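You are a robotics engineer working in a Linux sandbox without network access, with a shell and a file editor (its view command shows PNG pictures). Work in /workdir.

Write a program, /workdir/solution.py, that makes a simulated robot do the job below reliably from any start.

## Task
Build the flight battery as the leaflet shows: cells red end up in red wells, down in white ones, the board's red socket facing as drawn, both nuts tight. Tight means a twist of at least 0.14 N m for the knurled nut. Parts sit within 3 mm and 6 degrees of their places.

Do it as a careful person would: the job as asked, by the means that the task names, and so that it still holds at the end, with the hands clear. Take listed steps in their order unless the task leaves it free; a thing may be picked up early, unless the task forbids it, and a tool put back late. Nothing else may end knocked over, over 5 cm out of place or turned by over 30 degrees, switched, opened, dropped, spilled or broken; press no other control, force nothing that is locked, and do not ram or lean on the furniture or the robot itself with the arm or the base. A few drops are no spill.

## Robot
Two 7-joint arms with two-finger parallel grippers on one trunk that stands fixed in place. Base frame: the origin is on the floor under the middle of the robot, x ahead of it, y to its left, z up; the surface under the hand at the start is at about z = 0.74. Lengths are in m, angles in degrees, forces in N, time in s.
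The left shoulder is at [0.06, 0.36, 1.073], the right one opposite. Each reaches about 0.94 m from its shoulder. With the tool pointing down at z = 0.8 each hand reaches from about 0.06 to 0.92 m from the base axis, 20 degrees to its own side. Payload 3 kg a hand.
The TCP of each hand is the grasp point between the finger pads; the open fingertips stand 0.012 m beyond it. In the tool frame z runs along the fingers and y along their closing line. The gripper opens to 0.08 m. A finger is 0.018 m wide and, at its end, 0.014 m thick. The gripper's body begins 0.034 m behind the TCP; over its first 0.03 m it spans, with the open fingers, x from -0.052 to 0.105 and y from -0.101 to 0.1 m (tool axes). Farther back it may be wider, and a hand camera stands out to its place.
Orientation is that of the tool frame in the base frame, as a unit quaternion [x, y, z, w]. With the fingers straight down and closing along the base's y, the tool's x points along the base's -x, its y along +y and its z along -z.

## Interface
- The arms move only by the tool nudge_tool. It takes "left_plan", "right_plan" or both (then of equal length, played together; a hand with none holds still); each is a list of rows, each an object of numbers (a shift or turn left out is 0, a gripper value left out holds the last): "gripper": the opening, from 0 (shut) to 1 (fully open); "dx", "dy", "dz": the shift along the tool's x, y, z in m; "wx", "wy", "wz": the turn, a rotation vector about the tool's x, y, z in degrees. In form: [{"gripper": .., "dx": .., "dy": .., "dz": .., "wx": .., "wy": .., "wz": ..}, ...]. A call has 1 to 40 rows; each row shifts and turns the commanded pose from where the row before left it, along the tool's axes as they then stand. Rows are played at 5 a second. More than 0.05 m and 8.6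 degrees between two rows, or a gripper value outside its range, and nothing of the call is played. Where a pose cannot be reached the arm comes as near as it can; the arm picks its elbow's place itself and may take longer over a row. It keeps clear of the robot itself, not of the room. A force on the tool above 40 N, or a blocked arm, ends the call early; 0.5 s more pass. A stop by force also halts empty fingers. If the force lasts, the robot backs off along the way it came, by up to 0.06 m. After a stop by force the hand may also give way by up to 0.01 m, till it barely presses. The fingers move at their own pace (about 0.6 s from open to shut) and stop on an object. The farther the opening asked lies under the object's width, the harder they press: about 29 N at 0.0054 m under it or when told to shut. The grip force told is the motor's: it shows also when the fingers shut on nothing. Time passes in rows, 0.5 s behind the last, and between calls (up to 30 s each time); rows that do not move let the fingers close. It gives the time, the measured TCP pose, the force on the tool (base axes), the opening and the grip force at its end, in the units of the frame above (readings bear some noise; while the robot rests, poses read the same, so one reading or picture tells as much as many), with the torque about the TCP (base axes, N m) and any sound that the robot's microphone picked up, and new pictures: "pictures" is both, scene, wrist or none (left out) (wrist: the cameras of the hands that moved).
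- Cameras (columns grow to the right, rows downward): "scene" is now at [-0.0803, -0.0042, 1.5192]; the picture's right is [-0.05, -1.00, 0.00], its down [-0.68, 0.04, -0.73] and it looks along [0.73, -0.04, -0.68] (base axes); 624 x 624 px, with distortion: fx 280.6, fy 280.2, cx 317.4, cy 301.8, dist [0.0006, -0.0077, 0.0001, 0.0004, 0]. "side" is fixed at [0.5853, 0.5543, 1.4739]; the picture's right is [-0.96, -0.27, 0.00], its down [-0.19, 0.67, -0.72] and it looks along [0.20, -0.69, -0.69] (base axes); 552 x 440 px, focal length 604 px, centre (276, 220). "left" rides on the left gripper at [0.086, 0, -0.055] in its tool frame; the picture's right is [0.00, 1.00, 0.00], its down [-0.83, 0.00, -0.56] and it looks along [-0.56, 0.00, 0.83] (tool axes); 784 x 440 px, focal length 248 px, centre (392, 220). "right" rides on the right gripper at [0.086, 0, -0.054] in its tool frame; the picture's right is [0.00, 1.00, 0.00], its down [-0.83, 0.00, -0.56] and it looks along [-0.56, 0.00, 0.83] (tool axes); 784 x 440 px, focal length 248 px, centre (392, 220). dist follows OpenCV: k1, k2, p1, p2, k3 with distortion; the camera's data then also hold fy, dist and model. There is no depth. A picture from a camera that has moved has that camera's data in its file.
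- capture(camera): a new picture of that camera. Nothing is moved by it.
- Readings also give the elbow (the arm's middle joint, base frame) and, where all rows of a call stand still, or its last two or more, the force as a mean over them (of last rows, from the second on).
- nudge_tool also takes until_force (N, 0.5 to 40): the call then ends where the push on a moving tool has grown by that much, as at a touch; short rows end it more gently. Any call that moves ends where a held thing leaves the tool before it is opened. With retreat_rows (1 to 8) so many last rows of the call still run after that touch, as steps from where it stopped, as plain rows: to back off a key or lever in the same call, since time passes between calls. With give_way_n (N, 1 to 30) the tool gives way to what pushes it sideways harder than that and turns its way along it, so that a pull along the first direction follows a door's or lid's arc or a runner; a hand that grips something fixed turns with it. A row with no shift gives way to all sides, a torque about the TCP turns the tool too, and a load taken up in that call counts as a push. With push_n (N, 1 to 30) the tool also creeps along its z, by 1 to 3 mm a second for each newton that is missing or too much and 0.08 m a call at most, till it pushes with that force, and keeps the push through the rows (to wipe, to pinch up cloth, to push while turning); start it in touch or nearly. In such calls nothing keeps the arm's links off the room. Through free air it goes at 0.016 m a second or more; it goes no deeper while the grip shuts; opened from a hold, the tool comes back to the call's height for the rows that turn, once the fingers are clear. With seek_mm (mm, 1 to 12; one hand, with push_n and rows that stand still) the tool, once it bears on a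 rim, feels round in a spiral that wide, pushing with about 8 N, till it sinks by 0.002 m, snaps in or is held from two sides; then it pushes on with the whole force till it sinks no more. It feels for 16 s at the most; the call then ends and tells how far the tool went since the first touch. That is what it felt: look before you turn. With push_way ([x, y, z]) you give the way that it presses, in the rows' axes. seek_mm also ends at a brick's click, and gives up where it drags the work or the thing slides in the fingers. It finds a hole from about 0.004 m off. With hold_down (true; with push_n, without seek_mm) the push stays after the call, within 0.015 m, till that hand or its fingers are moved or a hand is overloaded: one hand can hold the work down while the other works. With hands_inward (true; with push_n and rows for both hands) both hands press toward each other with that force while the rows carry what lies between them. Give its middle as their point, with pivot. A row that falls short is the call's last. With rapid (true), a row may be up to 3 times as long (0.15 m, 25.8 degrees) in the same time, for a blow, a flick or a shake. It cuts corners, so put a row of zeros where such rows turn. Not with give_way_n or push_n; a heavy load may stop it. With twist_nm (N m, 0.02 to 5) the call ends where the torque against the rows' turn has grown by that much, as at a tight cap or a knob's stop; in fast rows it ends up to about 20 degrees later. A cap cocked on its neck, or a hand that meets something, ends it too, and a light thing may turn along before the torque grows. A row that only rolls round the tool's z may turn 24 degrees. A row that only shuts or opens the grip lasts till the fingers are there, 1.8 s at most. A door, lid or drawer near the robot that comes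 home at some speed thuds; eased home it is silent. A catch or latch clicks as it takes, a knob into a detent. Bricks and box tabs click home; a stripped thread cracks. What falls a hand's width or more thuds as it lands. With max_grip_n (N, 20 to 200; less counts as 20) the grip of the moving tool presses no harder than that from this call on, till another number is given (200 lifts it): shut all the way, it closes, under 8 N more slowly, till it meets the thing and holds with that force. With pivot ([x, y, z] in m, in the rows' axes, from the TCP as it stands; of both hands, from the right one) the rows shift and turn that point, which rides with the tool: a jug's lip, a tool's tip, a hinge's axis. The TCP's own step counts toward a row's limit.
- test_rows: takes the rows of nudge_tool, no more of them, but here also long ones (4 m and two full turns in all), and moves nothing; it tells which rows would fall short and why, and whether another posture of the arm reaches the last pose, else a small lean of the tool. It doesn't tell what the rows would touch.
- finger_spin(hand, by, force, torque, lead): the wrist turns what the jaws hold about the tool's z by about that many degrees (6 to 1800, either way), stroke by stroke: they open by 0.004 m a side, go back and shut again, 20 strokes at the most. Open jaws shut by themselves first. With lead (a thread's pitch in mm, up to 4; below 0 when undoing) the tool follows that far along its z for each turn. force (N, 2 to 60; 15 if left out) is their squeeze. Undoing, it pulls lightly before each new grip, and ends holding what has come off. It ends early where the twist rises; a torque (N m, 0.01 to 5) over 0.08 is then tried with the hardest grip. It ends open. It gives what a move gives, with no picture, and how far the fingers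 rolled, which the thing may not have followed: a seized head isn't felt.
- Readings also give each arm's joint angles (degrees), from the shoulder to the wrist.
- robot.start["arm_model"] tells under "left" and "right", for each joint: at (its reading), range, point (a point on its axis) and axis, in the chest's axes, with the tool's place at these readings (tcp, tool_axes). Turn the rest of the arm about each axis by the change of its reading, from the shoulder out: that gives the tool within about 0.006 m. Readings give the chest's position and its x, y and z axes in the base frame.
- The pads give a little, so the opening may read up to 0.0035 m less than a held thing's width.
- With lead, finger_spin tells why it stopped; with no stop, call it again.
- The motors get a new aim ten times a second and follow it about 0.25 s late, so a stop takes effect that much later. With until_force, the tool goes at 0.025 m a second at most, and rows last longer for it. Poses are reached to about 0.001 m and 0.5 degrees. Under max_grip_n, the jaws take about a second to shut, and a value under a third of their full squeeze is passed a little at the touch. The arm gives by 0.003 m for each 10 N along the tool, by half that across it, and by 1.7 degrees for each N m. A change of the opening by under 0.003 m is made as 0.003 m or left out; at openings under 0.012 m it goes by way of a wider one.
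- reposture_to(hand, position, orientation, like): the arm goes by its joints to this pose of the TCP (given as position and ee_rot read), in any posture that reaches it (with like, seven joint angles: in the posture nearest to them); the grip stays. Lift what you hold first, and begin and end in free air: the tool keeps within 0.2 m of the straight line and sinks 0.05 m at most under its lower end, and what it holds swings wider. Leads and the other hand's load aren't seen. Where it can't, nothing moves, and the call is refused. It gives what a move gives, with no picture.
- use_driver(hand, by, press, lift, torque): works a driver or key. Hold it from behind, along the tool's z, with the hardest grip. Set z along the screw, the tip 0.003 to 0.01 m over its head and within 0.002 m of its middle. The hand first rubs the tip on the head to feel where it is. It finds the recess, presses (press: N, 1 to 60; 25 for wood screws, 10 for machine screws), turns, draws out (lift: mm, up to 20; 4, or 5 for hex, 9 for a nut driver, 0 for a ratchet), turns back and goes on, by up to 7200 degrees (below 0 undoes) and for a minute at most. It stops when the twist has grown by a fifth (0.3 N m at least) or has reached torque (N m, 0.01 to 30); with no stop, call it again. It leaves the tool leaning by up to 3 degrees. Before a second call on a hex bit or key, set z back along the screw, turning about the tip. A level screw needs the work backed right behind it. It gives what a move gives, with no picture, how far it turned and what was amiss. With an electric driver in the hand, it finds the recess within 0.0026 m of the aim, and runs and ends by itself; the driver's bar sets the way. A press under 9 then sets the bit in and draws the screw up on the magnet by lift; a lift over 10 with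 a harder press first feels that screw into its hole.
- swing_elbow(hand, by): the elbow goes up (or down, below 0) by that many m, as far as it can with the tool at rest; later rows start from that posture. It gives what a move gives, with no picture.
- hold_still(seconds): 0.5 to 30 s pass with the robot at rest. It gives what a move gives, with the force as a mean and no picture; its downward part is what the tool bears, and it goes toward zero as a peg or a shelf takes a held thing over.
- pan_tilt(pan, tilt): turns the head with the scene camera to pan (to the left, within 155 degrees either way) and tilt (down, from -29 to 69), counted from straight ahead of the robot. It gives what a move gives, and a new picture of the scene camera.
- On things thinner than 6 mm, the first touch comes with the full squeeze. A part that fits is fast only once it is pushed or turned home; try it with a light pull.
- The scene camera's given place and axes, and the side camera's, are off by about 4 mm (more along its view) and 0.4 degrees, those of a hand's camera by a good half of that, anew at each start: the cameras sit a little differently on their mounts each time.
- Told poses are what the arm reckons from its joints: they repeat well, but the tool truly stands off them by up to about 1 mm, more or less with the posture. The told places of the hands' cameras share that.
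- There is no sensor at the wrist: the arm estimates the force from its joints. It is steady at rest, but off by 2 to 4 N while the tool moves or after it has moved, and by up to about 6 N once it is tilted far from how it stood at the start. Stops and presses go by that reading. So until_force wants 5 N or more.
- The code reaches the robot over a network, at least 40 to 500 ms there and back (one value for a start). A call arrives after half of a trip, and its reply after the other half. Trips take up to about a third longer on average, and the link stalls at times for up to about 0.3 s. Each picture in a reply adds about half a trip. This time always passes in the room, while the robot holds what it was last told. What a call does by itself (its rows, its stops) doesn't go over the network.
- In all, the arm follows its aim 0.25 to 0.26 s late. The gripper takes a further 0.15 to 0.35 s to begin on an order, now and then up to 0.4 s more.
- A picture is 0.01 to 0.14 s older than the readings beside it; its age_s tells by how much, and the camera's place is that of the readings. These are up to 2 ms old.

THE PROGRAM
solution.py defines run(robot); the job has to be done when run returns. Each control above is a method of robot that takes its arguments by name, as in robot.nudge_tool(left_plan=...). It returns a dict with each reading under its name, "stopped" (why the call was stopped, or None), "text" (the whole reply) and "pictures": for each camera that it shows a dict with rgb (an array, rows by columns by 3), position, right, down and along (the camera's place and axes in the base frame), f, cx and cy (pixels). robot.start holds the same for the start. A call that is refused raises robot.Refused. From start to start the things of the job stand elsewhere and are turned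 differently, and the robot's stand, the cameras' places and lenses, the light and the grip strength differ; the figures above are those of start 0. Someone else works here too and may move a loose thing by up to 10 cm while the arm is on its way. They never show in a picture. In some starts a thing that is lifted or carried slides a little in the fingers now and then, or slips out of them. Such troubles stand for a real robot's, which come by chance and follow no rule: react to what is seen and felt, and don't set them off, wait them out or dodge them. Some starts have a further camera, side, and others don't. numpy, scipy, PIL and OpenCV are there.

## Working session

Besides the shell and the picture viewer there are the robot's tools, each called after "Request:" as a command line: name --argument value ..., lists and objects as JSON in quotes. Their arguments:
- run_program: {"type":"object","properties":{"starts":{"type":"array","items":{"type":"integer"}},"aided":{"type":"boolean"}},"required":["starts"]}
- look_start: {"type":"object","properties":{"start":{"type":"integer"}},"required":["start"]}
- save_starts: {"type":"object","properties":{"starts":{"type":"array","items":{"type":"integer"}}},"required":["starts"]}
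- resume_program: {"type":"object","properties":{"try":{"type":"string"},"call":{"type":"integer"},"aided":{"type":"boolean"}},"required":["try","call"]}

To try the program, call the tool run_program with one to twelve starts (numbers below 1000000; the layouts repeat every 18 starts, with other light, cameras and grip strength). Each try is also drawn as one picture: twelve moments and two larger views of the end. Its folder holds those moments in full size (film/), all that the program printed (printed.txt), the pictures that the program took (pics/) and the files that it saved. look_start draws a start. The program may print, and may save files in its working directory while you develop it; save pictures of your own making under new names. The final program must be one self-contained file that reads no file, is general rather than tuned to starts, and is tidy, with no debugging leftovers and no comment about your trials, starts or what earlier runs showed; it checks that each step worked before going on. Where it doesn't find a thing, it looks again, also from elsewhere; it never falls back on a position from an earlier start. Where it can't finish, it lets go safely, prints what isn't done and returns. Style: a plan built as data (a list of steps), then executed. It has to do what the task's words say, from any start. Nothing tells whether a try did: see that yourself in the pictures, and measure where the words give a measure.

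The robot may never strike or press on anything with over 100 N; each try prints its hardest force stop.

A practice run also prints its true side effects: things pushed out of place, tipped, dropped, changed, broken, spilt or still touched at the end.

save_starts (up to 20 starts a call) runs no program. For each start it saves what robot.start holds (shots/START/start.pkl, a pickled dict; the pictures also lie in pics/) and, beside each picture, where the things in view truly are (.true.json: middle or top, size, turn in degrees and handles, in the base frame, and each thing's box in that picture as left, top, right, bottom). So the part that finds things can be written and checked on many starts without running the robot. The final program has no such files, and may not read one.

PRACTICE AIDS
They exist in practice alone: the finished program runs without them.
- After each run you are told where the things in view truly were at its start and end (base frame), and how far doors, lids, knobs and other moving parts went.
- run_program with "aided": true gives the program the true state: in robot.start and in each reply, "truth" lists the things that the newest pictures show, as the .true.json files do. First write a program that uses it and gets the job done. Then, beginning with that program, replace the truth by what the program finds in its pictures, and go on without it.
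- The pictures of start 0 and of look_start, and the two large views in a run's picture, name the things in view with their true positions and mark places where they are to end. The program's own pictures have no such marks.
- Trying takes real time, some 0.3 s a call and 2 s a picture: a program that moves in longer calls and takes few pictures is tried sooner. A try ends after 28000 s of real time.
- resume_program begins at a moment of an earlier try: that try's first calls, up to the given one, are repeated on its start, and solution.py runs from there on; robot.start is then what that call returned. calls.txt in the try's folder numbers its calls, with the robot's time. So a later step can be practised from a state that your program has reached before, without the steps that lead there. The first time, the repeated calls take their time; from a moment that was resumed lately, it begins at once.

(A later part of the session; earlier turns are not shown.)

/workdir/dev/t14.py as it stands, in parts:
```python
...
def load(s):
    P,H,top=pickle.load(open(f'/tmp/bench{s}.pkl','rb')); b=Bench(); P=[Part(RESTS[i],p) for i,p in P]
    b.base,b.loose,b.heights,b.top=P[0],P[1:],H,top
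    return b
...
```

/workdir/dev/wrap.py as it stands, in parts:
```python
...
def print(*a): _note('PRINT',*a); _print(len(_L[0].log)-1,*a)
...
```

```bash
cd /workdir; cat dev/wrap.py dev/build.sh dev/lib.py dev/data.py; cat dev/t13.py dev/t14.py; ls runs/018_start12; tail -30 runs/018_start12/printed.txt
```

```text
# ---- dev wrapper
import pickle as _pk, time as _time, traceback as _tb, copy as _copy
np.set_printoptions(suppress=True,precision=1,linewidth=200)
_notes=[]
def _show(T): return '%s y%.1f t%s'%(T[:3,3]*1000,heading(T[:3,0]),np.degrees(T[:2,2]))
class _Logger:
    def __init__(s,robot):
        s._r=robot; s.start=robot.start; s.Refused=robot.Refused; s.log=[]; s._keep('start',{},robot.start)
    def _keep(s,name,k,rep):
        e={a:b for a,b in rep.items() if a not in('pictures','arm_model')}
        e['pictures']={c:{a:b for a,b in p.items() if a!='rgb'} for c,p in rep.get('pictures',{}).items()}
        e['call']=name; e['args']=k; s.log.append(e)
        extra=[l for l in rep.get('text','').split('\n') if l and not l.startswith(('left_','right_','t:','chest','head','right joints','left joints','pictures','stopped in row'))]
        if extra and name!='start': _note('   text',' / '.join(extra)[:300])
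    def __getattr__(s,name):
        f=getattr(s._r,name)
        def g(**k):
            rep=f(**k); s._keep(name,k,rep); return rep
        return g
_L=[None]
def _note(*a): _notes.append('%4d '%(len(_L[0].log)-1 if _L[0] else 0)+' '.join(map(str,a)))
_NAME={'base':'pack base','spacer':'cell spacer','board':'contact board','nut':'knurled nut','cell':'flight cell'}
def _truth(job,name,P):
    T=[t for t in job.arms.reply.get('truth',[]) if t['name']==_NAME[name]]
    if not T: return ''
    t=min(T,key=lambda t:np.linalg.norm(np.array(t['centre'])-P[:3,3]))
    return 'ERR %s foot %.1f yaw %s tilt %s'%((P[:2,3]-t['centre'][:2])*1000,(P[2,3]-t['foot_top_z'][0])*1000-(32.5 if name=='cell' else 0),t['yaw'],t['tilt'])
_states=[]
_fits=[]
_fit0=fit
def fit(*a,**k):
    r=_fit0(*a,**k); _fits.append(r); return r
def _wrap(name,after):
    f=getattr(Job,name)
    def g(self,*a,**k):
        _fits.clear()
        if name in('locate','measure'):
            part=a[0] if name=='locate' else self.held[a[0]]; before=part.pose.copy()
            _states.append(dict(i=len(_L[0].log)-1,kind=name,rest=RESTS.index(part.rest),before=before,things=[(RESTS.index([r for r in RESTS if r.solids is s][0]),p) for s,p in self.bench.things(but=part)],held={h:p and (RESTS.index(p.rest),p.pose) for h,p in self.held.items()},mounts=dict(self.arms.mounts),balances=dict(self.arms.balances)))
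        else: before=None
        try: return f(self,*a,**k)
        finally:
            try: after(self,before,*a,**k)
            except Exception as e: _note('note failed',name,e)
    setattr(Job,name,g)
def _q(): 
    b=max(_fits,key=lambda f:f.quality); return 'q%.2f n%d'%(b.quality,b.count)
_wrap('locate',lambda j,b,part,view:_note('  locate',part.name,_q(),_show(part.pose),'moved',(part.pose-b)[:3,3]*1000,_truth(j,part.name,part.pose)))
_wrap('measure',lambda j,b,hand:_note('  measure',hand[0],j.held[hand].name,_q(),j.held[hand].pose[:3,3]*1000,'moved',(j.held[hand].pose-b)[:3,3]*1000,rotation_between(b,j.held[hand].pose),'z %.1f'%((j.arms.tool(hand)@j.held[hand].pose)[2,3]*1000),_truth(j,j.held[hand].name,j.arms.tool(hand)@j.held[hand].pose)))
_wrap('pick',lambda j,b,g:_note(' pick',g.hand,g.part.name,'yaw',g.yaw,'pitch',g.pitch,'w %.1f'%(j.arms.opening(g.hand)*1000),'N',j.arms.reply[g.hand+'_grasp_force']))
_wrap('survey',lambda j,b:_note(' survey missing',j.bench.missing(),' '.join('%s%d(%.0f %.0f %.2f)'%(p.name[:2],RESTS.index(p.rest),*p.pose[:2,3]*1000,p.quality) for p in [j.bench.base]+j.bench.loose if p)))
def _mv(j,b,hand,*way,**k):
    if 'until_force' in k: _note('   guarded',hand[0],'stop' if j.arms.reply['stopped'] else 'free','off',(j.arms.tool(hand)-way[-1])[:3,3]*1000,'F',j.arms.reply[hand+'_contact_force'])
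_wrap('move',_mv)
_carry=carry_out
def carry_out(job,step):
    _note('STEP',step.name,'t',job.arms.reply['t'],'real %.0f'%(_time.time()-_t0))
    return _carry(job,step)
_print=print
def print(*a): _note('PRINT',*a); _print(len(_L[0].log)-1,*a)
_run=run
def run(robot):
    global _t0
    _t0=_time.time(); _L[0]=_Logger(robot)
    try: _run(_L[0])
    except Exception: _print(_tb.format_exc()[-900:])
    finally:
        _pk.dump(_L[0].log,open('log.pkl','wb')); _pk.dump(_states,open('states.pkl','wb')); open('notes.txt','w').write('\n'.join(_notes)+'\n')
#!/bin/sh
cd /workdir
if [ "$1" = final ]; then cat src/[a-z]_*.py > solution.py; else cat src/[a-z]_*.py dev/wrap.py > solution.py; fi
python3 -c "import solution"
import sys, glob
sys.path.insert(0,'/workdir/dev')
from data import *
import types
_src=''.join(open(f).read() for f in sorted(glob.glob('/workdir/src/[a-z]_*.py')))
open('/tmp/sol_all.py','w').write(_src)
sys.path.insert(0,'/tmp')
from sol_all import *
np.set_printoptions(suppress=True,precision=2,linewidth=200)
def tool_of(e,h): return pose(e[h+'_position'],Rotation.from_quat(e[h+'_ee_rot']).as_matrix())
def cam_of(c): return pose(c['position'],np.column_stack([c['right'],c['down'],c['along']]))
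def wb(im):
    m=np.median(im[40:280,150:630].reshape(-1,3),0); return (m.mean()/m).astype(np.float32)
def overlay(view,solids,frame,others=(),k=5,pad=12,edges_of=visible_edges):
    E=edges_of(view,solids,frame,others); uv=view.project(apply(frame,E[0]))
    n,off,ok=match_edges(view,frame,E,2)
    lo=np.maximum(np.floor(uv.min(0)-pad),0).astype(int); hi=np.ceil(uv.max(0)+pad).astype(int)
    im=cv2.resize(view.rgb[lo[1]:hi[1],lo[0]:hi[0]].clip(0,255).astype(np.uint8),None,fx=k,fy=k,interpolation=cv2.INTER_CUBIC)
    for p,o,g in zip(uv,off,ok):
        q=((p-lo+0.5)*k-0.5); cv2.circle(im,(int(round(q[0])),int(round(q[1]))),1,(0,255,255) if g and abs(o)<1 else (255,0,255),-1)
    return im
def sheet(ims,path='/workdir/view/a.png',W=1800):
    rows=[];cur=[];w=0
    for im in ims:
        if w+im.shape[1]>W and cur: rows.append(cur);cur=[];w=0
        cur.append(im);w+=im.shape[1]
    rows.append(cur)
    out=[]
    for r in rows:
        H=max(i.shape[0] for i in r); row=np.zeros((H,max(W,sum(i.shape[1] for i in r)),3),np.uint8); x=0
        for i in r: row[:i.shape[0],x:x+i.shape[1]]=i; x+=i.shape[1]
        out.append(row[:,:W])
    Image.fromarray(np.vstack(out)).save(path)
def show(T): return '%s yaw %.2f tilt %s'%(T[:3,3]*1000,heading(T[:3,0]),np.degrees(T[:2,2]))
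def start_views(s):
    d=start(s); V=[]
    for h in HANDS:
        c=d['pictures'][h]; T=tool_of(d,h); M=inverse(T)@cam_of(c); bal=wb(c['rgb'])
        M2=true_mount(View(c,T,M,d[h+'_gripper_width'],bal))
        V.append(View(c,T,M2,d[h+'_gripper_width'],bal)); V[-1].D=M2@inverse(M)
    return V
def start_truth(s):
    out={}
    for f in glob.glob(f'/workdir/shots/{s}/pics/*.true.json'):
        j=json.load(open(f))
        for v in j.values():
            if isinstance(v,list):
                for t in v:
                    if isinstance(t,dict) and 'centre' in t: out[(t['name'],tuple(t['centre']))]=t
    return list(out.values())
class FakeRobot:
    def __init__(s,start): s.start=start
def run_dir(start): return sorted(glob.glob(f'/workdir/runs/*_start{start}'))[-1].split('/')[-1]
def survey_views(s,cache={}):
    """calibrated views of the survey run of layout s"""
    R=replies(sorted(glob.glob(f'/workdir/runs/01[67]_start{36+s}'))[-1].split('/')[-1])
    for e in R:
        for h in HANDS:
            if h in e['pictures']: rgb(e,h)
    a=Arms(FakeRobot(R[0])); f=f'/tmp/mounts{s}.pkl'
    try: M=pickle.load(open(f,'rb'))
    except Exception:
        M={}
        for h in HANDS:
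            M[h]=[]
            for e in R: a.reply=e; M[h].append(true_mount(a.view(h)))
        pickle.dump(M,open(f,'wb'))
    a.all_mounts=M; a.told=dict(a.mounts)
    for h in HANDS:
        ms=[m for m in M[h] if m is not None]; a.mounts[h]=ms[0]
    V=[]
    for e in R[1:]:
        a.reply=e; V+=[a.view(h) for h in HANDS]
    return a,V,{(t['name'],tuple(t['centre'])):t for e in R for t in e.get('truth',[])}.values()
import pickle, glob, numpy as np, json
from PIL import Image
def replies(run):
    """replies of a run that have pictures, with rgb attached"""
    d=sorted(glob.glob(f'/workdir/runs/{run}*'))[-1]
    L=pickle.load(open(d+'/log.pkl','rb'))
    files={}
    for f in sorted(glob.glob(d+'/pics/*.json')):
        if 'true' in f: continue
        j=json.load(open(f)); cam=f[:-5].split('_')[-1]
        files.setdefault(cam,[]).append((np.array(j['position']),j.get('age_s'),f[:-5]+'.png'))
    out=[]
    for i,e in enumerate(L):
        for cam,c in e['pictures'].items():
            for k,(p,age,f) in enumerate(files.get(cam,[])):
                if np.abs(p-c['position']).max()<2e-4:
                    c['file']=f; files[cam]=files[cam][k+1:]; break
        e['i']=i
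        if e['pictures']: out.append(e)
    return out
def rgb(e,cam):
    c=e['pictures'][cam]
    if 'rgb' not in c: c['rgb']=np.array(Image.open(c['file']).convert('RGB'))
    return c
def start(s): return pickle.load(open(f'/workdir/shots/{s}/start.pkl','rb'))
from lib import *
import time
NAME={'base':'pack base','spacer':'cell spacer','board':'contact board','nut':'knurled nut','cell':'flight cell'}
def rebalance(V):
    P=table_grid((0.58,0.82,-0.3,0.2),0.01)
    for v in V:
        c,k=v.from_above(v.rgb,P); g=np.median(c[k>0],0); v.rgb=v.rgb*(g.mean()/g).astype(np.float32)
def picture(b,k=2):
    im=np.dstack([(np.sqrt(b.heights/0.27)*255),b.top*90,(b.footprint(b.things())==0)*255]).astype(np.uint8)
    return cv2.resize(im[::-1,::-1],None,fx=k,fy=k,interpolation=cv2.INTER_NEAREST)
if __name__=='__main__':
  ims=[]
  for s in range(18):
    a,V,T=survey_views(s); rebalance(V); t=time.time(); b=Bench(); b.read(V)
    print(s,'%.1fs'%(time.time()-t),b.missing(),' '.join('%s%d %.2f'%(p.name[:2],RESTS.index(p.rest),p.quality)+(' [%.0f]'%(1000*min(np.linalg.norm(p.pose[:2,3]-t['centre'][:2]) for t in T if t['name']==NAME[p.name])) if T else '') for p in [b.base]+b.loose))
    ims.append(picture(b)); pickle.dump(([(RESTS.index(p.rest),p.pose) for p in [b.base]+b.loose],b.heights,b.top),open(f'/tmp/bench{s}.pkl','wb'))
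  sheet(ims,W=1860)
from lib import *
import time
def load(s):
    P,H,top=pickle.load(open(f'/tmp/bench{s}.pkl','rb')); b=Bench(); P=[Part(RESTS[i],p) for i,p in P]
    b.base,b.loose,b.heights,b.top=P[0],P[1:],H,top
    return b
def gs(g): return 'NONE' if g is None else '%s%d%s'%(g.hand[0],g.pitch,'!' if g.grip.cost else '')
SEATS=[Seat('cell',shift(x*MM,y*MM,(WELL_FLOOR+CELL_END)*MM)@turn('x',0 if c=='red' else 180)) for want in ('red','white') for (x,y),c in WELLS.items() if c==want]
SEATS+=[Seat('spacer',shift(z=0.06)),Seat('board',shift(z=0.071),(0,))]+[Seat('nut',shift(x*MM,0,0.0775),(0,90,180,270)) for x in STUDS]
if __name__=='__main__':
  for s in range(18):
    b=load(s); t=time.time(); pack=work_spot(b); c=0; t1=time.time()-t
    out='%d spot %.3f %.3f %.0f cost %.1f %.1fs '%(s,*pack[:2,3],heading(pack[:3,0]),c,t1)
    if pack is not b.base.pose: out+=gs(best_grasp(b,[b.base],pack,(0,180)))
    else: out+='stay'
    b.base.pose=pack; t=time.time()
    for seat in SEATS:
        parts=[p for p in b.loose if p.name==seat.name]
        g=best_grasp(b,parts,pack@seat.place,seat.turns); out+=' | '+gs(g)
        p=g.part if g else parts[0]
        if g and p.name=='cell': out+='*'*handovers_needed(g.in_hand,seat.place)
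        if g and p.name=='cell' and handovers_needed(g.in_hand,seat.place): H=handover_poses(b,g.hand,g.in_hand); out+=str(H and H[1][:2,3])
        b.loose.remove(p); b.built.append(Part(p.rest,seat.place))
    print(out,'%.0fs'%(time.time()-t))
calls.txt
film
film.png
log.pkl
notes.txt
pics
printed.txt
solution.py
states.pkl
46 cell red end down in the well at (0, -17.5): the cell has shifted in the left hand
82 cell red end down in the well at (-24, 17.5): the cell doesn't go home
328 The flight battery is built.
```

```bash
cd /workdir/dev; cat > t20.py <<'EOF'
import pickle,sys,glob,numpy as np
np.set_printoptions(suppress=True,precision=2,linewidth=220)
d=sorted(glob.glob(f'/workdir/runs/{sys.argv[1]}*'))[-1]
L=pickle.load(open(d+'/log.pkl','rb'))
from scipy.spatial.transform import Rotation as R
for i in range(int(sys.argv[2]),min(int(sys.argv[3]),len(L))):
    e=L[i]; a=e['args']; s=''
    for h in ('left','right'):
        if h+'_plan' in a:
            rows=a[h+'_plan']; M=R.from_quat(e[h+'_ee_rot']).as_matrix()
            s+=' %s n%d wz%.0f g%s pos %s yaw %.0f w%.1f F%s T%s'%(h[0],len(rows),sum(r.get('wz',0) for r in rows),[round(r['gripper'],2) for r in rows if 'gripper' in r],np.array(e[h+'_position'])*1000,np.degrees(np.arctan2(-M[1,0],-M[0,0])),e[h+'_gripper_width']*1000,e[h+'_contact_force'],e[h+'_wrist_torque'])
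    nuts=[(t['yaw'],t['centre'][2]) for t in e.get('truth',[]) if t['name'] in('knurled nut','pack base')]
    print(i,'%.1f'%e['t'],e['call'][:5],s,{k:v for k,v in a.items() if 'plan' not in k and k!='pictures'},(e.get('stopped') or '')[:40],nuts if nuts and e['pictures'] else '')
EOF
python3 t20.py 018 155 280; head -c 1500 ../runs/018_start12/calls.txt
```

```text
155 387.8 nudge  r n4 wz0 g[] pos [605.1   5.6 865.5] yaw 87 w23.9 F[0.9, 1.2, -0.5] T[-0.07, 0.07, -0.06] {}  [(-93.0, 0.78), (-150.0, 0.746), (168.0, 0.825)]
156 392.1 nudge  r n15 wz87 g[] pos [ 449.6 -419.4 1072. ] yaw 0 w23.9 F[1.2, 1.7, -0.3] T[-0.29, 0.08, -0.13] {}  
157 393.1 nudge  l n1 wz0 g[] pos [ 450.7  421.4 1069.5] yaw 0 w39.8 F[0.1, -0.3, -1.8] T[0.11, 0.04, -0.04] {}  
158 396.9 nudge  l n15 wz-57 g[0.38] pos [605.7   4.4 861.9] yaw 57 w29.6 F[-0.6, 0.6, -2.0] T[0.06, -0.18, 0.01] {}  [(-93.0, 0.78), (-150.0, 0.746), (168.0, 0.825)]
159 398.2 nudge  l n1 wz0 g[] pos [605.7   5.4 863.2] yaw 57 w29.6 F[0.9, 1.6, -2.0] T[-0.21, 0.09, -0.13] {}  
160 401.0 nudge  l n9 wz0 g[] pos [605.1   4.4 829.8] yaw 57 w29.6 F[-0.6, 0.7, -0.4] T[-0.03, -0.33, 0.02] {'until_force': 9.0}  
161 402.2 nudge  l n2 wz0 g[] pos [604.8   4.3 827.5] yaw 57 w29.6 F[0.8, -0.3, -0.4] T[0.1, -0.11, 0.19] {}  
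162 403.6 nudge  l n1 wz0 g[0.0] pos [605.    4.3 827.7] yaw 57 w19.2 F[2.7, -0.5, -1.9] T[0.18, 0.1, 0.03] {}  
163 410.1 nudge  l n26 wz0 g[0.38] pos [604.9   4.4 828. ] yaw 57 w30.2 F[0.3, 0.2, -1.2] T[-0.16, -0.01, 0.03] {}  
164 411.3 nudge  l n2 wz0 g[] pos [605.1   5.  828.2] yaw 57 w30.2 F[-0.4, 0.9, -0.3] T[-0.28, 0.04, -0.04] {}  
165 412.6 nudge  l n1 wz0 g[0.0] pos [605.1   5.5 828.1] yaw 57 w18.7 F[0.0, 3.3, -0.1] T[-0.27, 0.05, -0.03] {}  
166 418.8 nudge  l n26 wz0 g[0.38] pos [605.2   5.2 828.1] yaw 57 w29.6 F[-0.1, 1.0, -0.4] T[0.08, -0.12, 0.05] {}  
167 420.0 nudge  l n2 wz-0 g[] pos [605.4   4.6 827.2] yaw 56 w29.6 F[-0.7, 0.7, -0.6] T[0.12, -0.2, -0.11] {}  
168 421.3 nudge  l n1 wz0 g[0.0] pos [605.4   4.9 827.2] yaw 56 w19.5 F[-1.5, 1.4, -0.3] T[0.21, -0.16, -0.06] {}  
169 427.7 nudge  l n26 wz0 g[0.38] pos [605.6   4.3 827.7] yaw 57 w30.4 F[1.0, 0.2, -0.6] T[0.09, -0.06, 0.03] {}  
170 428.9 nudge  l n2 wz0 g[] pos [605.    4.4 827.6] yaw 57 w30.4 F[0.0, 0.9, -0.4] T[-0.11, -0.09, -0.15] {}  
171 430.5 nudge  l n1 wz0 g[0.0] pos [605.4   5.5 827.7] yaw 57 w18.7 F[0.6, 2.2, -1.0] T[0.06, -0.03, -0.15] {}  
172 436.9 nudge  l n26 wz0 g[0.38] pos [605.3   4.5 827.4] yaw 57 w29.6 F[0.0, -0.5, -2.1] T[0.08, -0.13, -0.1] {}  
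173 438.1 nudge  l n2 wz0 g[] pos [605.2   4.7 827.5] yaw 56 w29.6 F[1.5, 0.9, -1.5] T[-0.05, -0.01, -0.06] {}  
174 439.5 nudge  l n1 wz0 g[0.0] pos [605.1   4.9 827.4] yaw 56 w19.5 F[-0.6, -0.3, -1.4] T[0.1, -0.22, -0.06] {}  
175 445.8 nudge  l n26 wz0 g[0.38] pos [605.5   5.4 827.6] yaw 57 w30.4 F[-0.6, -0.1, -1.5] T[0.06, -0.28, -0.04] {}  
176 447.1 nudge  l n2 wz-0 g[] pos [604.4   3.5 828.1] yaw 56 w30.4 F[0.1, 0.9, 0.9] T[0.14, -0.2, -0.1] {}  
177 448.6 nudge  l n1 wz0 g[0.0] pos [604.1   4.2 828. ] yaw 57 w18.7 F[0.7, 2.6, -0.9] T[0.11, -0.17, -0.07] {}  
178 454.8 nudge  l n26 wz0 g[0.38] pos [604.1   2.9 828.7] yaw 57 w29.6 F[-0.7, 0.4, -0.7] T[0.14, -0.39, 0.03] {}  
179 456.3 nudge  l n4 wz-0 g[] pos [604.4   3.7 863.2] yaw 56 w29.6 F[-0.8, -1.0, -2.6] T[0.13, -0.41, 0.03] {}  [(-92.0, 0.78), (-150.0, 0.746), (-15.0, 0.821)]
180 460.9 nudge  l n15 wz56 g[] pos [ 450.3  420.1 1069.9] yaw 0 w29.6 F[0.2, -1.3, -1.6] T[0.16, -0.24, -0.01] {}  
181 462.0 nudge  r n1 wz0 g[] pos [ 449.7 -419.4 1072. ] yaw 0 w23.9 F[1.1, 1.2, 0.3] T[-0.23, -0.11, -0.02] {}  
182 464.7 nudge  r n10 wz-60 g[0.43] pos [ 591.  -286.   849.6] yaw 60 w34.1 F[0.1, 1.8, 0.5] T[-0.08, -0.19, -0.01] {}  [(-92.0, 0.78), (-150.0, 0.746), (-15.0, 0.821)]
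183 465.9 nudge  r n1 wz-0 g[] pos [ 589.  -285.9  849.9] yaw 60 w34.1 F[0.1, 1.9, -1.2] T[0.06, -0.25, -0.26] {}  
184 470.4 nudge  r n19 wz0 g[] pos [ 588.9 -286.2  755. ] yaw 60 w34.1 F[0.7, 0.2, 1.2] T[-0.12, -0.02, -0.07] {'until_force': 9.0}  
185 471.8 nudge  r n1 wz0 g[0.0] pos [ 589.  -286.1  755. ] yaw 60 w19.2 F[1.2, 0.0, 1.0] T[-0.05, 0.06, 0.0] {}  
186 474.5 nudge  r n9 wz-28 g[] pos [597.7 -92.  849.1] yaw 88 w19.2 F[-0.1, 1.6, -0.1] T[-0.19, 0.01, -0.06] {}  [(-92.0, 0.78), (-121.0, 0.841), (-15.0, 0.821)]
187 475.8 nudge  r n1 wz0 g[] pos [598.7 -89.  849.2] yaw 88 w19.2 F[-0.3, 1.8, -0.9] T[-0.19, -0.07, -0.11] {}  
188 477.1 nudge  r n3 wz0 g[] pos [598.4 -89.2 840.6] yaw 88 w19.2 F[0.3, 2.0, 1.6] T[-0.27, -0.31, -0.12] {'until_force': 9.0}  [(-92.0, 0.78), (-122.0, 0.832), (-15.0, 0.821)]
189 479.1 nudge  r n5 wz-0 g[] pos [598.4 -88.9 832.6] yaw 88 w18.7 F[0.5, 1.9, 0.8] T[-0.29, -0.3, 0.1] {'until_force': 7.0} stopped in row 5 (right hand): the force [(-93.0, 0.78), (-107.0, 0.824), (-15.0, 0.821)]
190 480.8 nudge  r n1 wz0 g[0.29] pos [598.4 -88.9 832.6] yaw 88 w23.7 F[0.4, 1.8, 1.1] T[-0.28, -0.28, 0.09] {}  
191 482.5 nudge  r n4 wz0 g[] pos [598.5 -88.5 867.4] yaw 88 w23.7 F[1.8, 1.6, -0.5] T[0.07, -0.09, -0.16] {}  [(-93.0, 0.78), (-107.0, 0.824), (-15.0, 0.821)]
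192 483.8 nudge  r n1 wz-0 g[] pos [598.5 -88.5 867.3] yaw 88 w23.7 F[1.8, 1.6, -0.6] T[0.08, -0.09, -0.17] {}  
193 488.0 nudge  r n17 wz-119 g[0.38] pos [597.9 -89.6 863.4] yaw -153 w29.6 F[1.7, 0.7, -0.9] T[-0.07, -0.04, 0.05] {}  [(-93.0, 0.78), (-107.0, 0.824), (-15.0, 0.821)]
194 489.2 nudge  r n1 wz0 g[] pos [597.1 -92.2 862.1] yaw -153 w29.6 F[-0.4, 1.3, 0.4] T[-0.02, -0.25, -0.08] {}  
195 491.8 nudge  r n9 wz0 g[] pos [596.9 -90.6 830.3] yaw -154 w29.6 F[0.3, 2.1, 1.9] T[-0.08, -0.07, 0.08] {'until_force': 9.0}  
196 492.9 nudge  r n2 wz-0 g[] pos [597.1 -91.6 827.5] yaw -153 w29.6 F[1.0, 2.0, 0.4] T[-0.08, -0.1, 0.01] {}  
197 494.4 nudge  r n1 wz0 g[0.0] pos [597.2 -91.7 827.6] yaw -153 w19.0 F[0.7, 1.4, 0.4] T[-0.1, -0.12, -0.02] {}  
198 500.8 nudge  r n26 wz0 g[0.38] pos [597.1 -91.1 827.9] yaw -153 w29.6 F[-0.1, 1.1, -0.5] T[-0.11, -0.11, 0.12] {}  
199 501.9 nudge  r n2 wz1 g[] pos [597.2 -92.5 827.1] yaw -154 w29.6 F[1.5, 2.4, 0.0] T[-0.06, 0.01, 0.07] {}  
200 503.1 nudge  r n1 wz0 g[0.0] pos [597.3 -93.  827.1] yaw -154 w19.5 F[1.6, 0.1, -0.5] T[-0.08, -0.05, -0.03] {}  
201 509.7 nudge  r n26 wz0 g[0.38] pos [596.8 -92.7 827. ] yaw -154 w30.4 F[0.6, 1.3, 0.2] T[-0.13, 0.01, -0.18] {}  
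202 510.9 nudge  r n2 wz-0 g[] pos [596.6 -90.8 827.8] yaw -153 w30.4 F[1.1, 1.3, -0.9] T[-0.08, -0.11, -0.01] {}  
203 512.2 nudge  r n1 wz0 g[0.0] pos [596.7 -92.1 827.4] yaw -154 w18.7 F[1.1, -0.6, 0.6] T[-0.32, -0.09, -0.08] {}  
204 518.5 nudge  r n26 wz0 g[0.38] pos [597.  -91.2 827.1] yaw -153 w29.6 F[1.5, 2.3, 0.3] T[-0.28, -0.28, -0.02] {}  
205 519.7 nudge  r n2 wz0 g[] pos [596.7 -91.7 828.5] yaw -154 w29.6 F[1.1, 1.8, 0.0] T[-0.2, 0.05, -0.21] {}  
206 521.0 nudge  r n1 wz0 g[0.0] pos [597.1 -92.5 827.9] yaw -154 w19.5 F[2.1, -2.8, 0.6] T[0.07, -0.06, -0.21] {}  
207 527.4 nudge  r n26 wz0 g[0.38] pos [596.5 -90.4 828.4] yaw -153 w30.4 F[-0.1, 1.4, -1.5] T[0.02, -0.27, 0.08] {}  
208 528.6 nudge  r n2 wz1 g[] pos [596.9 -92.6 827.4] yaw -154 w30.4 F[1.2, 1.1, -0.4] T[-0.09, 0.04, 0.02] {}  
209 530.0 nudge  r n1 wz0 g[0.0] pos [597.1 -93.2 827.4] yaw -154 w18.7 F[0.6, -0.9, -0.5] T[-0.19, -0.01, -0.02] {}  
210 536.4 nudge  r n26 wz0 g[0.38] pos [597.4 -92.7 827.8] yaw -154 w29.6 F[0.5, 1.1, 0.2] T[-0.06, -0.09, -0.01] {}  
211 537.6 nudge  r n2 wz-0 g[] pos [597.  -91.  827.1] yaw -154 w29.6 F[0.5, 1.3, -0.2] T[-0.1, -0.07, -0.01] {}  
212 538.9 nudge  r n1 wz0 g[0.0] pos [597.  -92.1 827. ] yaw -154 w19.5 F[1.3, -0.9, 0.1] T[-0.25, -0.01, 0.01] {}  
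213 545.4 nudge  r n26 wz0 g[0.38] pos [596.7 -91.6 827.5] yaw -154 w30.4 F[0.7, 2.3, -1.0] T[-0.17, -0.05, 0.08] {}  
214 546.9 nudge  r n4 wz0 g[] pos [596.8 -91.2 862.2] yaw -154 w30.4 F[1.0, 1.4, -1.0] T[-0.06, -0.12, 0.04] {}  [(-96.0, 0.78), (81.0, 0.821), (-18.0, 0.821)]
215 548.3 nudge  r n1 wz0 g[] pos [596.7 -91.1 862. ] yaw -154 w30.4 F[0.9, 1.3, -0.9] T[-0.06, -0.12, 0.04] {}  
216 553.7 nudge  r n23 wz122 g[0.43] pos [596.7 -93.7 865.8] yaw 85 w34.3 F[1.7, -0.3, -3.0] T[0.35, 0.19, -0.11] {}  [(-96.0, 0.78), (81.0, 0.821), (-18.0, 0.821)]
217 555.0 nudge  r n1 wz0 g[] pos [598.7 -90.7 865.6] yaw 84 w34.3 F[0.7, -0.3, -3.4] T[0.35, 0.09, 0.02] {}  
218 557.6 nudge  r n9 wz-0 g[] pos [597.6 -89.6 830.5] yaw 84 w34.3 F[0.6, 0.6, -1.3] T[0.19, -0.08, 0.06] {'until_force': 9.0}  
219 558.9 nudge  r n1 wz0 g[0.0] pos [597.7 -89.5 830.6] yaw 84 w19.0 F[2.0, -0.7, -1.6] T[0.23, -0.08, 0.09] {'max_grip_n': 25}  
220 559.9 nudge  l n1 wz0 g[] pos [ 450.4  420.  1070.1] yaw -0 w29.6 F[-0.1, 0.6, 0.2] T[-0.11, -0.23, -0.07] {}  
221 564.7 nudge  l n15 wz64 g[0.43] pos [607.7   5.  863.1] yaw -64 w33.8 F[-0.1, 0.4, -2.4] T[-0.14, -0.19, -0.01] {}  [(-96.0, 0.78), (81.0, 0.821), (-19.0, 0.821)]
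222 565.8 nudge  l n1 wz0 g[] pos [607.8   6.2 863.3] yaw -64 w33.8 F[-0.9, 1.8, -3.6] T[-0.3, -0.29, 0.03] {}  
223 568.3 nudge  l n9 wz0 g[] pos [607.5   6.  828.5] yaw -64 w33.8 F[1.3, 1.0, -1.4] T[-0.08, 0.07, -0.01] {'until_force': 9.0}  
224 569.7 nudge  l n1 wz0 g[0.0] pos [606.6   5.5 828.8] yaw -64 w19.0 F[-3.8, 0.2, 0.9] T[-0.15, -0.05, -0.11] {'max_grip_n': 25}  
225 571.1 nudge  l n3 wz64 g[] pos [608.    6.4 828.4] yaw -128 w18.7 F[2.3, 1.9, -0.9] T[-0.29, -0.01, 0.0] {'twist_nm': 0.25}  
226 572.5 nudge  l n1 wz0 g[0.35] pos [607.8   6.4 828.4] yaw -128 w28.6 F[1.4, 2.7, -1.1] T[-0.27, -0.02, 0.0] {}  
227 576.1 nudge  l n11 wz-64 g[0.0] pos [606.    4.7 827.7] yaw -64 w18.7 F[-0.9, -0.4, -1.7] T[-0.02, -0.03, 0.08] {}  
228 577.5 nudge  l n3 wz64 g[] pos [607.1   4.5 827.7] yaw -128 w18.7 F[-0.7, -2.4, -0.9] T[0.01, -0.37, 0.11] {'twist_nm': 0.25}  
229 579.0 nudge  l n1 wz0 g[0.35] pos [606.6   5.7 827.9] yaw -128 w28.6 F[0.4, -0.4, -0.4] T[0.17, -0.03, -0.05] {}  
230 582.8 nudge  l n11 wz-64 g[0.0] pos [606.    5.2 829.3] yaw -64 w19.0 F[-1.1, 0.9, -1.4] T[-0.11, -0.04, -0.2] {}  
231 584.5 nudge  l n3 wz64 g[] pos [606.8   4.6 829.2] yaw -128 w19.0 F[1.0, -3.7, -1.1] T[0.03, -0.01, -0.12] {'twist_nm': 0.25}  
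232 585.9 nudge  l n1 wz0 g[0.35] pos [606.7   5.6 829.2] yaw -128 w28.1 F[0.5, 0.4, 0.1] T[-0.04, 0.01, -0.05] {}  
233 589.6 nudge  l n11 wz-64 g[0.0] pos [606.    4.6 829.4] yaw -64 w19.2 F[-1.1, -1.7, -1.3] T[-0.09, -0.08, -0.04] {}  
234 591.0 nudge  l n3 wz64 g[] pos [606.7   5.  829.3] yaw -128 w19.2 F[-0.4, -3.3, -1.1] T[0.06, -0.38, -0.07] {'twist_nm': 0.25}  
235 592.3 nudge  l n1 wz0 g[0.35] pos [606.7   6.  829.4] yaw -128 w28.1 F[-1.6, 0.8, -2.0] T[0.07, -0.45, -0.02] {}  
236 595.7 nudge  l n11 wz-64 g[0.0] pos [605.7   4.7 827.8] yaw -64 w19.2 F[-2.9, -1.5, -0.6] T[0.0, -0.28, 0.05] {}  
237 597.1 nudge  l n3 wz64 g[] pos [606.3   4.2 827.7] yaw -128 w19.2 F[0.6, -3.5, -1.6] T[0.13, -0.06, -0.04] {'twist_nm': 0.25}  
238 598.4 nudge  l n1 wz0 g[0.35] pos [606.3   5.1 827.9] yaw -128 w28.3 F[-0.7, -0.1, -1.5] T[0.04, -0.32, 0.03] {}  
239 602.0 nudge  l n11 wz-64 g[0.0] pos [606.    4.6 828.9] yaw -64 w19.0 F[-3.2, -2.2, -3.1] T[0.04, -0.33, 0.0] {}  
240 603.4 nudge  l n3 wz64 g[] pos [607.    4.8 828.8] yaw -128 w18.7 F[-0.5, -0.8, -1.9] T[-0.13, -0.42, -0.12] {'twist_nm': 0.25}  
241 604.8 nudge  l n1 wz0 g[0.35] pos [607.    4.9 828.8] yaw -128 w28.6 F[-0.9, 0.3, -1.4] T[-0.08, -0.35, -0.13] {}  
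242 608.5 nudge  l n11 wz-64 g[0.0] pos [606.1   5.9 829. ] yaw -64 w18.7 F[-3.0, -0.8, -0.5] T[-0.09, -0.3, -0.19] {}  
243 610.3 nudge  l n3 wz64 g[] pos [606.4   5.3 829.1] yaw -128 w18.7 F[0.6, -2.9, -1.1] T[0.01, -0.17, 0.03] {'twist_nm': 0.25}  
244 611.5 nudge  l n1 wz0 g[0.35] pos [606.5   6.4 828.9] yaw -127 w28.6 F[-0.3, -0.7, 0.7] T[0.16, -0.06, 0.03] {}  
245 614.9 nudge  l n11 wz-64 g[0.0] pos [605.6   4.2 828.9] yaw -63 w19.0 F[-2.3, -1.6, -0.4] T[0.06, -0.12, 0.02] {}  
246 616.3 nudge  l n3 wz64 g[] pos [606.4   4.2 828.8] yaw -128 w18.7 F[2.2, -3.4, -1.5] T[-0.09, -0.03, -0.06] {'twist_nm': 0.25}  
247 618.0 nudge  l n1 wz0 g[0.35] pos [606.4   5.  828.7] yaw -128 w27.8 F[-1.0, 0.9, -0.5] T[-0.13, -0.42, -0.13] {}  
248 621.5 nudge  l n11 wz-64 g[0.0] pos [605.7   4.4 829.3] yaw -64 w19.0 F[-2.4, 0.5, 0.3] T[-0.29, -0.15, -0.06] {}  
249 623.1 nudge  l n3 wz64 g[] pos [606.3   5.  829.4] yaw -128 w19.0 F[0.6, -1.8, -1.4] T[-0.03, -0.18, -0.15] {'twist_nm': 0.25}  
250 624.4 nudge  l n1 wz0 g[0.35] pos [606.5   5.5 829.1] yaw -128 w28.1 F[1.1, 0.8, -2.8] T[0.0, -0.04, 0.05] {}  
251 628.0 nudge  l n11 wz-64 g[0.0] pos [606.    5.3 828.7] yaw -64 w19.2 F[-2.1, -2.4, -0.3] T[0.02, -0.17, -0.04] {}  
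252 629.4 nudge  l n3 wz64 g[] pos [606.9   4.8 828.8] yaw -128 w19.2 F[0.0, -1.1, 0.4] T[-0.19, -0.13, -0.01] {'twist_nm': 0.25}  
253 631.0 nudge  l n1 wz0 g[0.35] pos [606.2   5.9 829. ] yaw -128 w28.1 F[-0.4, 0.4, -1.0] T[0.12, -0.23, -0.1] {}  
254 634.5 nudge  l n11 wz-64 g[0.0] pos [606.3   4.1 829.4] yaw -63 w19.0 F[-2.4, -2.8, -0.8] T[0.17, -0.09, -0.06] {}  
255 636.0 nudge  l n3 wz64 g[] pos [607.9   5.4 829.4] yaw -113 w18.7 F[-1.8, -0.8, -2.5] T[0.04, -0.16, -0.07] {'twist_nm': 0.25} stopped in row 3 (left hand): the torque 
256 637.4 nudge  l n1 wz0 g[0.35] pos [608.3   5.5 829.6] yaw -113 w28.6 F[0.4, -0.1, -1.8] T[-0.04, -0.08, -0.1] {}  
257 640.6 nudge  l n9 wz-49 g[0.0] pos [606.2   5.1 828.5] yaw -63 w19.2 F[-2.6, 1.1, -0.3] T[0.06, -0.13, -0.02] {}  
258 642.0 nudge  l n3 wz64 g[] pos [607.9   6.7 828.9] yaw -102 w19.2 F[-1.1, 0.6, -2.3] T[-0.06, -0.01, -0.1] {'twist_nm': 0.25} stopped in row 3 (left hand): the torque 
259 644.1 nudge  l n1 wz0 g[0.35] pos [608.2   6.9 829.1] yaw -102 w28.1 F[0.5, 0.9, -1.4] T[-0.09, -0.02, -0.06] {}  
260 646.8 nudge  l n7 wz-39 g[0.0] pos [606.6   5.2 828.3] yaw -63 w19.0 F[-2.2, -2.0, -1.4] T[0.16, -0.29, -0.04] {}  
261 648.2 nudge  l n3 wz64 g[] pos [608.    6.  828.4] yaw -103 w18.7 F[-1.3, 2.2, -0.9] T[-0.14, -0.35, -0.05] {'twist_nm': 0.25} stopped in row 3 (left hand): the torque 
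262 649.9 nudge  l n1 wz0 g[0.35] pos [608.1   6.  828.4] yaw -103 w27.8 F[-1.2, 1.7, -0.8] T[-0.14, -0.31, -0.06] {}  
263 652.7 nudge  l n7 wz-39 g[0.0] pos [606.5   5.3 828.7] yaw -63 w18.7 F[-0.7, -0.1, -0.7] T[0.13, -0.29, -0.17] {}  
264 654.9 nudge  l n5 wz64 g[0.35] pos [606.4   5.5 829.3] yaw -127 w28.6 F[0.3, 1.1, -0.6] T[-0.12, -0.23, 0.05] {}  
265 658.2 nudge  l n10 wz-64 g[0.0] pos [605.9   4.9 828.9] yaw -64 w18.7 F[-0.7, -2.2, -0.1] T[0.06, -0.14, -0.06] {}  
266 660.5 nudge  l n5 wz64 g[0.35] pos [606.7   5.6 828.5] yaw -128 w28.6 F[-0.1, 0.3, -1.4] T[0.03, -0.39, -0.06] {}  
267 664.1 nudge  l n11 wz-64 g[0.0] pos [605.8   5.1 828.9] yaw -64 w18.7 F[-1.8, -0.8, 0.1] T[-0.01, -0.34, -0.06] {}  
268 666.1 nudge  l n5 wz64 g[0.35] pos [606.5   5.1 828.9] yaw -128 w27.8 F[-0.5, 1.8, -2.5] T[-0.21, -0.17, -0.03] {}  
269 669.5 nudge  l n11 wz-64 g[0.0] pos [606.1   5.2 828.5] yaw -64 w18.7 F[-0.1, -2.3, -1.4] T[0.12, 0.08, 0.0] {}  
270 671.7 nudge  l n5 wz64 g[0.35] pos [606.1   5.2 828.9] yaw -128 w27.6 F[1.2, -0.3, -2.5] T[0.08, 0.05, -0.05] {}  
271 675.0 nudge  l n11 wz-64 g[0.0] pos [605.7   4.9 828.7] yaw -64 w18.7 F[-4.0, -1.5, -1.3] T[-0.04, -0.5, -0.02] {}  
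272 676.3 nudge  l n1 wz0 g[0.43] pos [606.8   5.9 828.7] yaw -64 w33.8 F[-0.8, 0.4, -0.7] T[0.09, -0.26, -0.13] {}  
273 677.7 nudge  l n3 wz0 g[] pos [606.9   6.1 863.8] yaw -64 w33.8 F[0.8, 1.6, -0.8] T[0.01, -0.16, -0.1] {}  
274 681.5 nudge  l n15 wz-64 g[] pos [ 450.4  419.2 1071.3] yaw -0 w33.8 F[-0.5, -0.2, 0.7] T[0.03, -0.29, -0.13] {}  
275 683.0 nudge  r n1 wz0 g[0.43] pos [596.3 -88.  830.6] yaw 84 w33.5 F[2.4, 1.4, -2.8] T[0.2, 0.07, 0.21] {}  
276 684.3 nudge  r n3 wz0 g[] pos [596.  -88.7 865.4] yaw 84 w33.5 F[1.3, 1.3, -3.1] T[0.25, 0.05, 0.01] {}  
277 689.0 nudge  r n19 wz84 g[] pos [ 450.2 -420.1 1069.6] yaw 0 w33.5 F[0.7, 2.1, -0.4] T[-0.04, -0.1, 0.02] {}  
278 689.9 nudge  l n1 wz-0 g[] pos [ 450.3  419.2 1071.4] yaw -0 w33.8 F[-0.8, 0.7, 0.3] T[-0.04, -0.18, -0.07] {}  
279 694.7 nudge  l n20 wz95 g[0.43] pos [609.1   7.  863.9] yaw -95 w33.8 F[-3.4, 0.9, -0.9] T[-0.16, -0.39, 0.26] {}  [(-96.0, 0.78), (68.0, 0.821), (-13.0, 0.819)]
1 2.1 s nudge_tool
2 5.0 s nudge_tool
3 7.8 s nudge_tool
4 16.5 s nudge_tool
5 17.5 s nudge_tool
6 20.3 s nudge_tool
7 21.5 s nudge_tool
8 24.5 s nudge_tool
9 25.9 s nudge_tool
10 29.9 s nudge_tool
11 31.2 s nudge_tool
12 35.0 s nudge_tool
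13 38.1 s nudge_tool
14 39.8 s nudge_tool
15 41.6 s nudge_tool
16 44.3 s nudge_tool
17 46.5 s nudge_tool
18 47.7 s nudge_tool
19 50.5 s nudge_tool
20 51.8 s nudge_tool
21 56.2 s nudge_tool
22 57.5 s nudge_tool
23 61.3 s nudge_tool
24 64.4 s nudge_tool
25 66.0 s nudge_tool
26 67.8 s nudge_tool
27 70.1 s nudge_tool
28 73.2 s nudge_tool
29 74.4 s nudge_tool
30 77.2 s nudge_tool
31 78.6 s nudge_tool
32 82.3 s nudge_tool
33 83.6 s nudge_tool
34 87.4 s nudge_tool
35 90.5 s nudge_tool
36 92.6 s nudge_tool
37 94.4 s nudge_tool
38 96.7 s nudge_tool
39 99.3 s nudge_tool
40 100.5 s nudge_tool
41 103.3 s nudge_tool
42 104.7 s nudge_tool
43 109.3 s nudge_tool
44 110.6 s nudge_tool
45 114.4 s nudge_tool
46 117.7 s nudge_tool
47 120.9 s nudge_tool
48 123.2 s nudge_tool
49 124.6 s nudge_tool
50 126.2 s nudge_tool
51 130.2 s nudge_tool
52 133.0 s nudge_tool
53 135.8 s nudge_tool
54 138.8 s nudge_tool
55 146.6 s nudge_tool
56 147.6 s nudge_tool
57 151.0 s nudge_tool
58 152.2 s nudge_tool
59 155.2 s nudge_tool
60 156.5 s nudge_tool
61 159.2 s nudge_tool
62 160.5 s nudge_tool
63 164.3 s nudge_tool
64 167.6 s nudge_tool
65 169.1 s nudge_tool
66 170.8 s nudge_tool
67 175.5 s nudge_tool
68 176.6 s nudge_tool
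69 180.1 s nudge_tool
70 181.3 s nudge_tool
71 184.1 s 
```

```bash
cd /workdir; grep -l finger_spin runs/*/calls.txt; grep -il "crack" runs/*/printed.txt runs/*/notes.txt; for d in $(grep -l finger_spin runs/*/calls.txt | xargs -n1 dirname); do echo == $d; grep -i -A2 "spin\|rolled" $d/printed.txt | cut -c1-330 | head -40; done; python3 - <<'EOF'
import pickle
L=pickle.load(open('/workdir/runs/018_start12/log.pkl','rb'))
print(L[279]['truth']); print(L[279].keys()); print(L[255]['text'])
EOF
```

```text
runs/009_start12/calls.txt
runs/011_start12/calls.txt
runs/012_start12/calls.txt
runs/013_start12/calls.txt
runs/014_start12/calls.txt
== runs/009_start12
spin r [0.5994, -0.0923, 0.8321] F [1.1, 2.0, -0.3] T [0.05, -0.09, -0.1] w 0.0307 0.1 None 249.0
   | fingers rolled: 720.0
   | strokes: 6
[0.033, 0.999, -0.002, -0.004]
--
spin r [0.5983, -0.0928, 0.831] F [0.1, 1.9, -0.4] T [-0.09, -0.27, 0.04] w 0.0296 0.0 None 300.0
   | fingers rolled: 720.0
   | strokes: 6
[0.04, 0.999, -0.002, -0.007]
--
spin r [0.5976, -0.0945, 0.8288] F [1.0, 0.9, -0.6] T [-0.24, 0.0, 0.06] w 0.0296 0.2 None 350.1
   | fingers rolled: 720.0
   | strokes: 6
[0.044, 0.999, -0.009, -0.004]
--
spin r [0.596, -0.0953, 0.8292] F [1.4, 1.8, 1.3] T [-0.23, 0.2, -0.03] w 0.0302 0.0 None 410.6
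   | fingers rolled: 720.0
   | strokes: 7
[-0.46, 0.888, -0.009, -0.007]
== runs/011_start12
spin r [0.6078, 0.0069, 0.8284] F [0.8, 1.2, -0.6] T [-0.21, -0.09, 0.03] w 0.0312 0.1 None 360.9
   | fingers rolled: 500.0
   | strokes: 4
      pack [0.606, -0.04, 0.78] -92 0 [0.74, 0.82] | cont [0.606, -0.04, 0.82] -92 0 [0.811, 0.828] | knur [0.605, -0.088, 0.823] 2 0 [0.817, 0.83] | knur [0.608, 0.008, 0.82] 15 0 [0.814, 0.827]
--
spin r [0.6026, -0.09, 0.8295] F [0.3, 0.5, 0.2] T [0.0, 0.1, -0.18] w 0.0315 0.0 None 406.9
   | fingers rolled: 540.0
   | strokes: 5
      pack [0.605, -0.042, 0.78] -92 0 [0.74, 0.82] | cont [0.605, -0.042, 0.82] -92 0 [0.811, 0.828] | knur [0.603, -0.09, 0.822] -177 0 [0.815, 0.828] | knur [0.606, 0.006, 0.82] 15 0 [0.814, 0.827]
spin r [0.602, -0.0912, 0.8295] F [0.4, 0.6, 0.3] T [0.04, -0.08, -0.01] w 0.0312 0.1 None 446.9
   | fingers rolled: 540.0
   | strokes: 5
      pack [0.604, -0.044, 0.78] -94 0 [0.74, 0.82] | cont [0.604, -0.044, 0.82] -94 0 [0.811, 0.828] | knur [0.601, -0.092, 0.821] 4 0 [0.814, 0.827] | knur [0.607, 0.004, 0.82] 13 0 [0.814, 0.827]
spin r [0.598, -0.0934, 0.8284] F [0.2, 1.4, -1.4] T [-0.35, -0.17, -0.09] w 0.0307 0.0 None 487.0
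   | fingers rolled: 540.0
   | strokes: 5
      pack [0.603, -0.046, 0.78] -96 0 [0.74, 0.82] | cont [0.603, -0.046, 0.82] -96 1 [0.811, 0.829] | knur [0.598, -0.094, 0.82] -162 0 [0.813, 0.826] | knur [0.608, 0.002, 0.82] 11 0 [0.814, 0.827]
spin r [0.5963, -0.0942, 0.83] F [0.9, 1.7, -0.4] T [-0.08, -0.04, 0.06] w 0.0299 0.0 the twist at the wrist rose to the torque asked for 515.4
   | fingers rolled: 153.0
   | strokes: 4
   | stopped: the twist at the wrist rose to the torque asked for
== runs/012_start12
== runs/013_start12
spin r [0.595, -0.0946, 0.8278] F [0.8, 1.3, 1.0] T [-0.3, -0.18, 0.06] w 0.0307 0.0 None 659.8
   | fingers rolled: 25.0
   | strokes: 1
>> (122.0, -126.0) 29.79608998412611
spin r [0.5949, -0.0936, 0.8278] F [0.0, 1.2, -1.4] T [-0.03, -0.29, 0.07] w 0.0302 0.0 None 666.7
   | fingers rolled: 25.0
   | strokes: 1
>> (122.0, -126.0) 4.9303543785448705
== runs/014_start12
[{'name': 'pack base', 'centre': [0.601, -0.045, 0.78], 'size': [0.118, 0.074, 0.08], 'yaw': -96.0, 'tilt': 0, 'foot_top_z': [0.74, 0.82]}, {'name': 'flight cell', 'centre': [0.581, -0.067, 0.777], 'size': [0.018, 0.018, 0.065], 'yaw': -107.0, 'tilt': 0, 'foot_top_z': [0.745, 0.81]}, {'name': 'flight cell', 'centre': [0.621, -0.023, 0.777], 'size': [0.018, 0.018, 0.065], 'yaw': -8.0, 'tilt': 180, 'foot_top_z': [0.745, 0.81]}, {'name': 'flight cell', 'centre': [0.586, -0.019, 0.777], 'size': [0.018, 0.018, 0.065], 'yaw': -45.0, 'tilt': 1, 'foot_top_z': [0.745, 0.81]}, {'name': 'flight cell', 'centre': [0.618, -0.046, 0.777], 'size': [0.018, 0.018, 0.065], 'yaw': 5.0, 'tilt': 0, 'foot_top_z': [0.745, 0.81]}, {'name': 'flight cell', 'centre': [0.584, -0.043, 0.777], 'size': [0.018, 0.018, 0.065], 'yaw': 140.0, 'tilt': 180, 'foot_top_z': [0.745, 0.81]}, {'name': 'flight cell', 'centre':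 [0.616, -0.071, 0.777], 'size': [0.018, 0.018, 0.065], 'yaw': -162.0, 'tilt': 180, 'foot_top_z': [0.745, 0.81]}, {'name': 'cell spacer', 'centre': [0.601, -0.045, 0.806], 'size': [0.112, 0.058, 0.011], 'yaw': -96.0, 'tilt': 1, 'foot_top_z': [0.799, 0.813]}, {'name': 'contact board', 'centre': [0.601, -0.044, 0.82], 'size': [0.114, 0.058, 0.017], 'yaw': -96.0, 'tilt': 1, 'foot_top_z': [0.811, 0.83]}, {'name': 'knurled nut', 'centre': [0.596, -0.093, 0.821], 'size': [0.019, 0.02, 0.013], 'yaw': 68.0, 'tilt': 0, 'foot_top_z': [0.814, 0.827]}, {'name': 'knurled nut', 'centre': [0.606, 0.003, 0.819], 'size': [0.019, 0.02, 0.013], 'yaw': -13.0, 'tilt': 0, 'foot_top_z': [0.813, 0.826]}, {'name': 'cell holder', 'centre': [0.709, 0.144, 0.748], 'size': [0.076, 0.118, 0.016], 'yaw': -66.0, 'tilt': 0, 'foot_top_z': [0.74, 0.756]}, {'name': 'flight battery leaflet', 'centre': [1.017, -0.064, 0.873], 'size': [0.42, 0.193, 0.265], 'yaw': -93.0, 'tilt': 0, 'foot_top_z': [0.74, 1.005]}, {'name': 'receiver', 'centre': [0.72, -0.525, 0.767], 'size': [0.008, 0.03, 0.038], 'yaw': -90.0, 'tilt': 0, 'foot_top_z': [0.748, 0.786]}, {'name': 'card holder', 'centre': [0.72, -0.525, 0.747], 'size': [0.056, 0.056, 0.015], 'yaw': -90.0, 'tilt': 0, 'foot_top_z': [0.74, 0.755]}]
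dict_keys(['stopped', 'text', 't', 'left_position', 'left_ee_rot', 'left_contact_force', 'left_mean force', 'left_wrist_torque', 'left_gripper_width', 'left_grasp_force', 'left_joint angles', 'left_elbow', 'right_position', 'right_ee_rot', 'right_contact_force', 'right_mean force', 'right_wrist_torque', 'right_gripper_width', 'right_grasp_force', 'right_joint angles', 'right_elbow', "left joints allow a turn about the tool's z of", 'chest position', 'chest axes', 'head pan, tilt', 'truth', 'pictures', 'call', 'args'])
t: 636.0
left_position: [0.6079, 0.0054, 0.8294]
left_ee_rot: [0.834, 0.552, 0.002, -0.003]
left_contact_force: [-1.8, -0.8, -2.5]
left_wrist_torque: [0.04, -0.16, -0.07]
left_gripper_width: 0.0187
left_grasp_force: 22.1
left_joint angles: [-0.5, 44.6, 37.4, 101.3, -36.3, 47.0, -58.2]
left_elbow: [0.3291, 0.3121, 1.252]
right_position: [0.5971, -0.0893, 0.8307]
right_ee_rot: [-0.62, 0.686, 0.256, 0.281]
right_contact_force: [0.6, 0.9, -3.9]
right_wrist_torque: [0.32, -0.08, 0.11]
right_gripper_width: 0.0187
right_grasp_force: 22.8
right_joint angles: [-17.0, 37.0, 40.5, 121.7, 58.9, 21.9, -124.6]
right_elbow: [0.3049, -0.3791, 1.288]
left joints allow a turn about the tool's z of: [160.0, -220.0]
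chest position: [0.0001, 0.0003, 1.0728]
chest axes: [[1.0, 0.0, 0.0], [0.0, 1.0, -0.0002], [0.0, 0.0002, 1.0]]
head pan, tilt: [3.8, 32.9]
stopped in row 3 (left hand): the torque grew by the amount asked; the commanded pose is now the measured one
```

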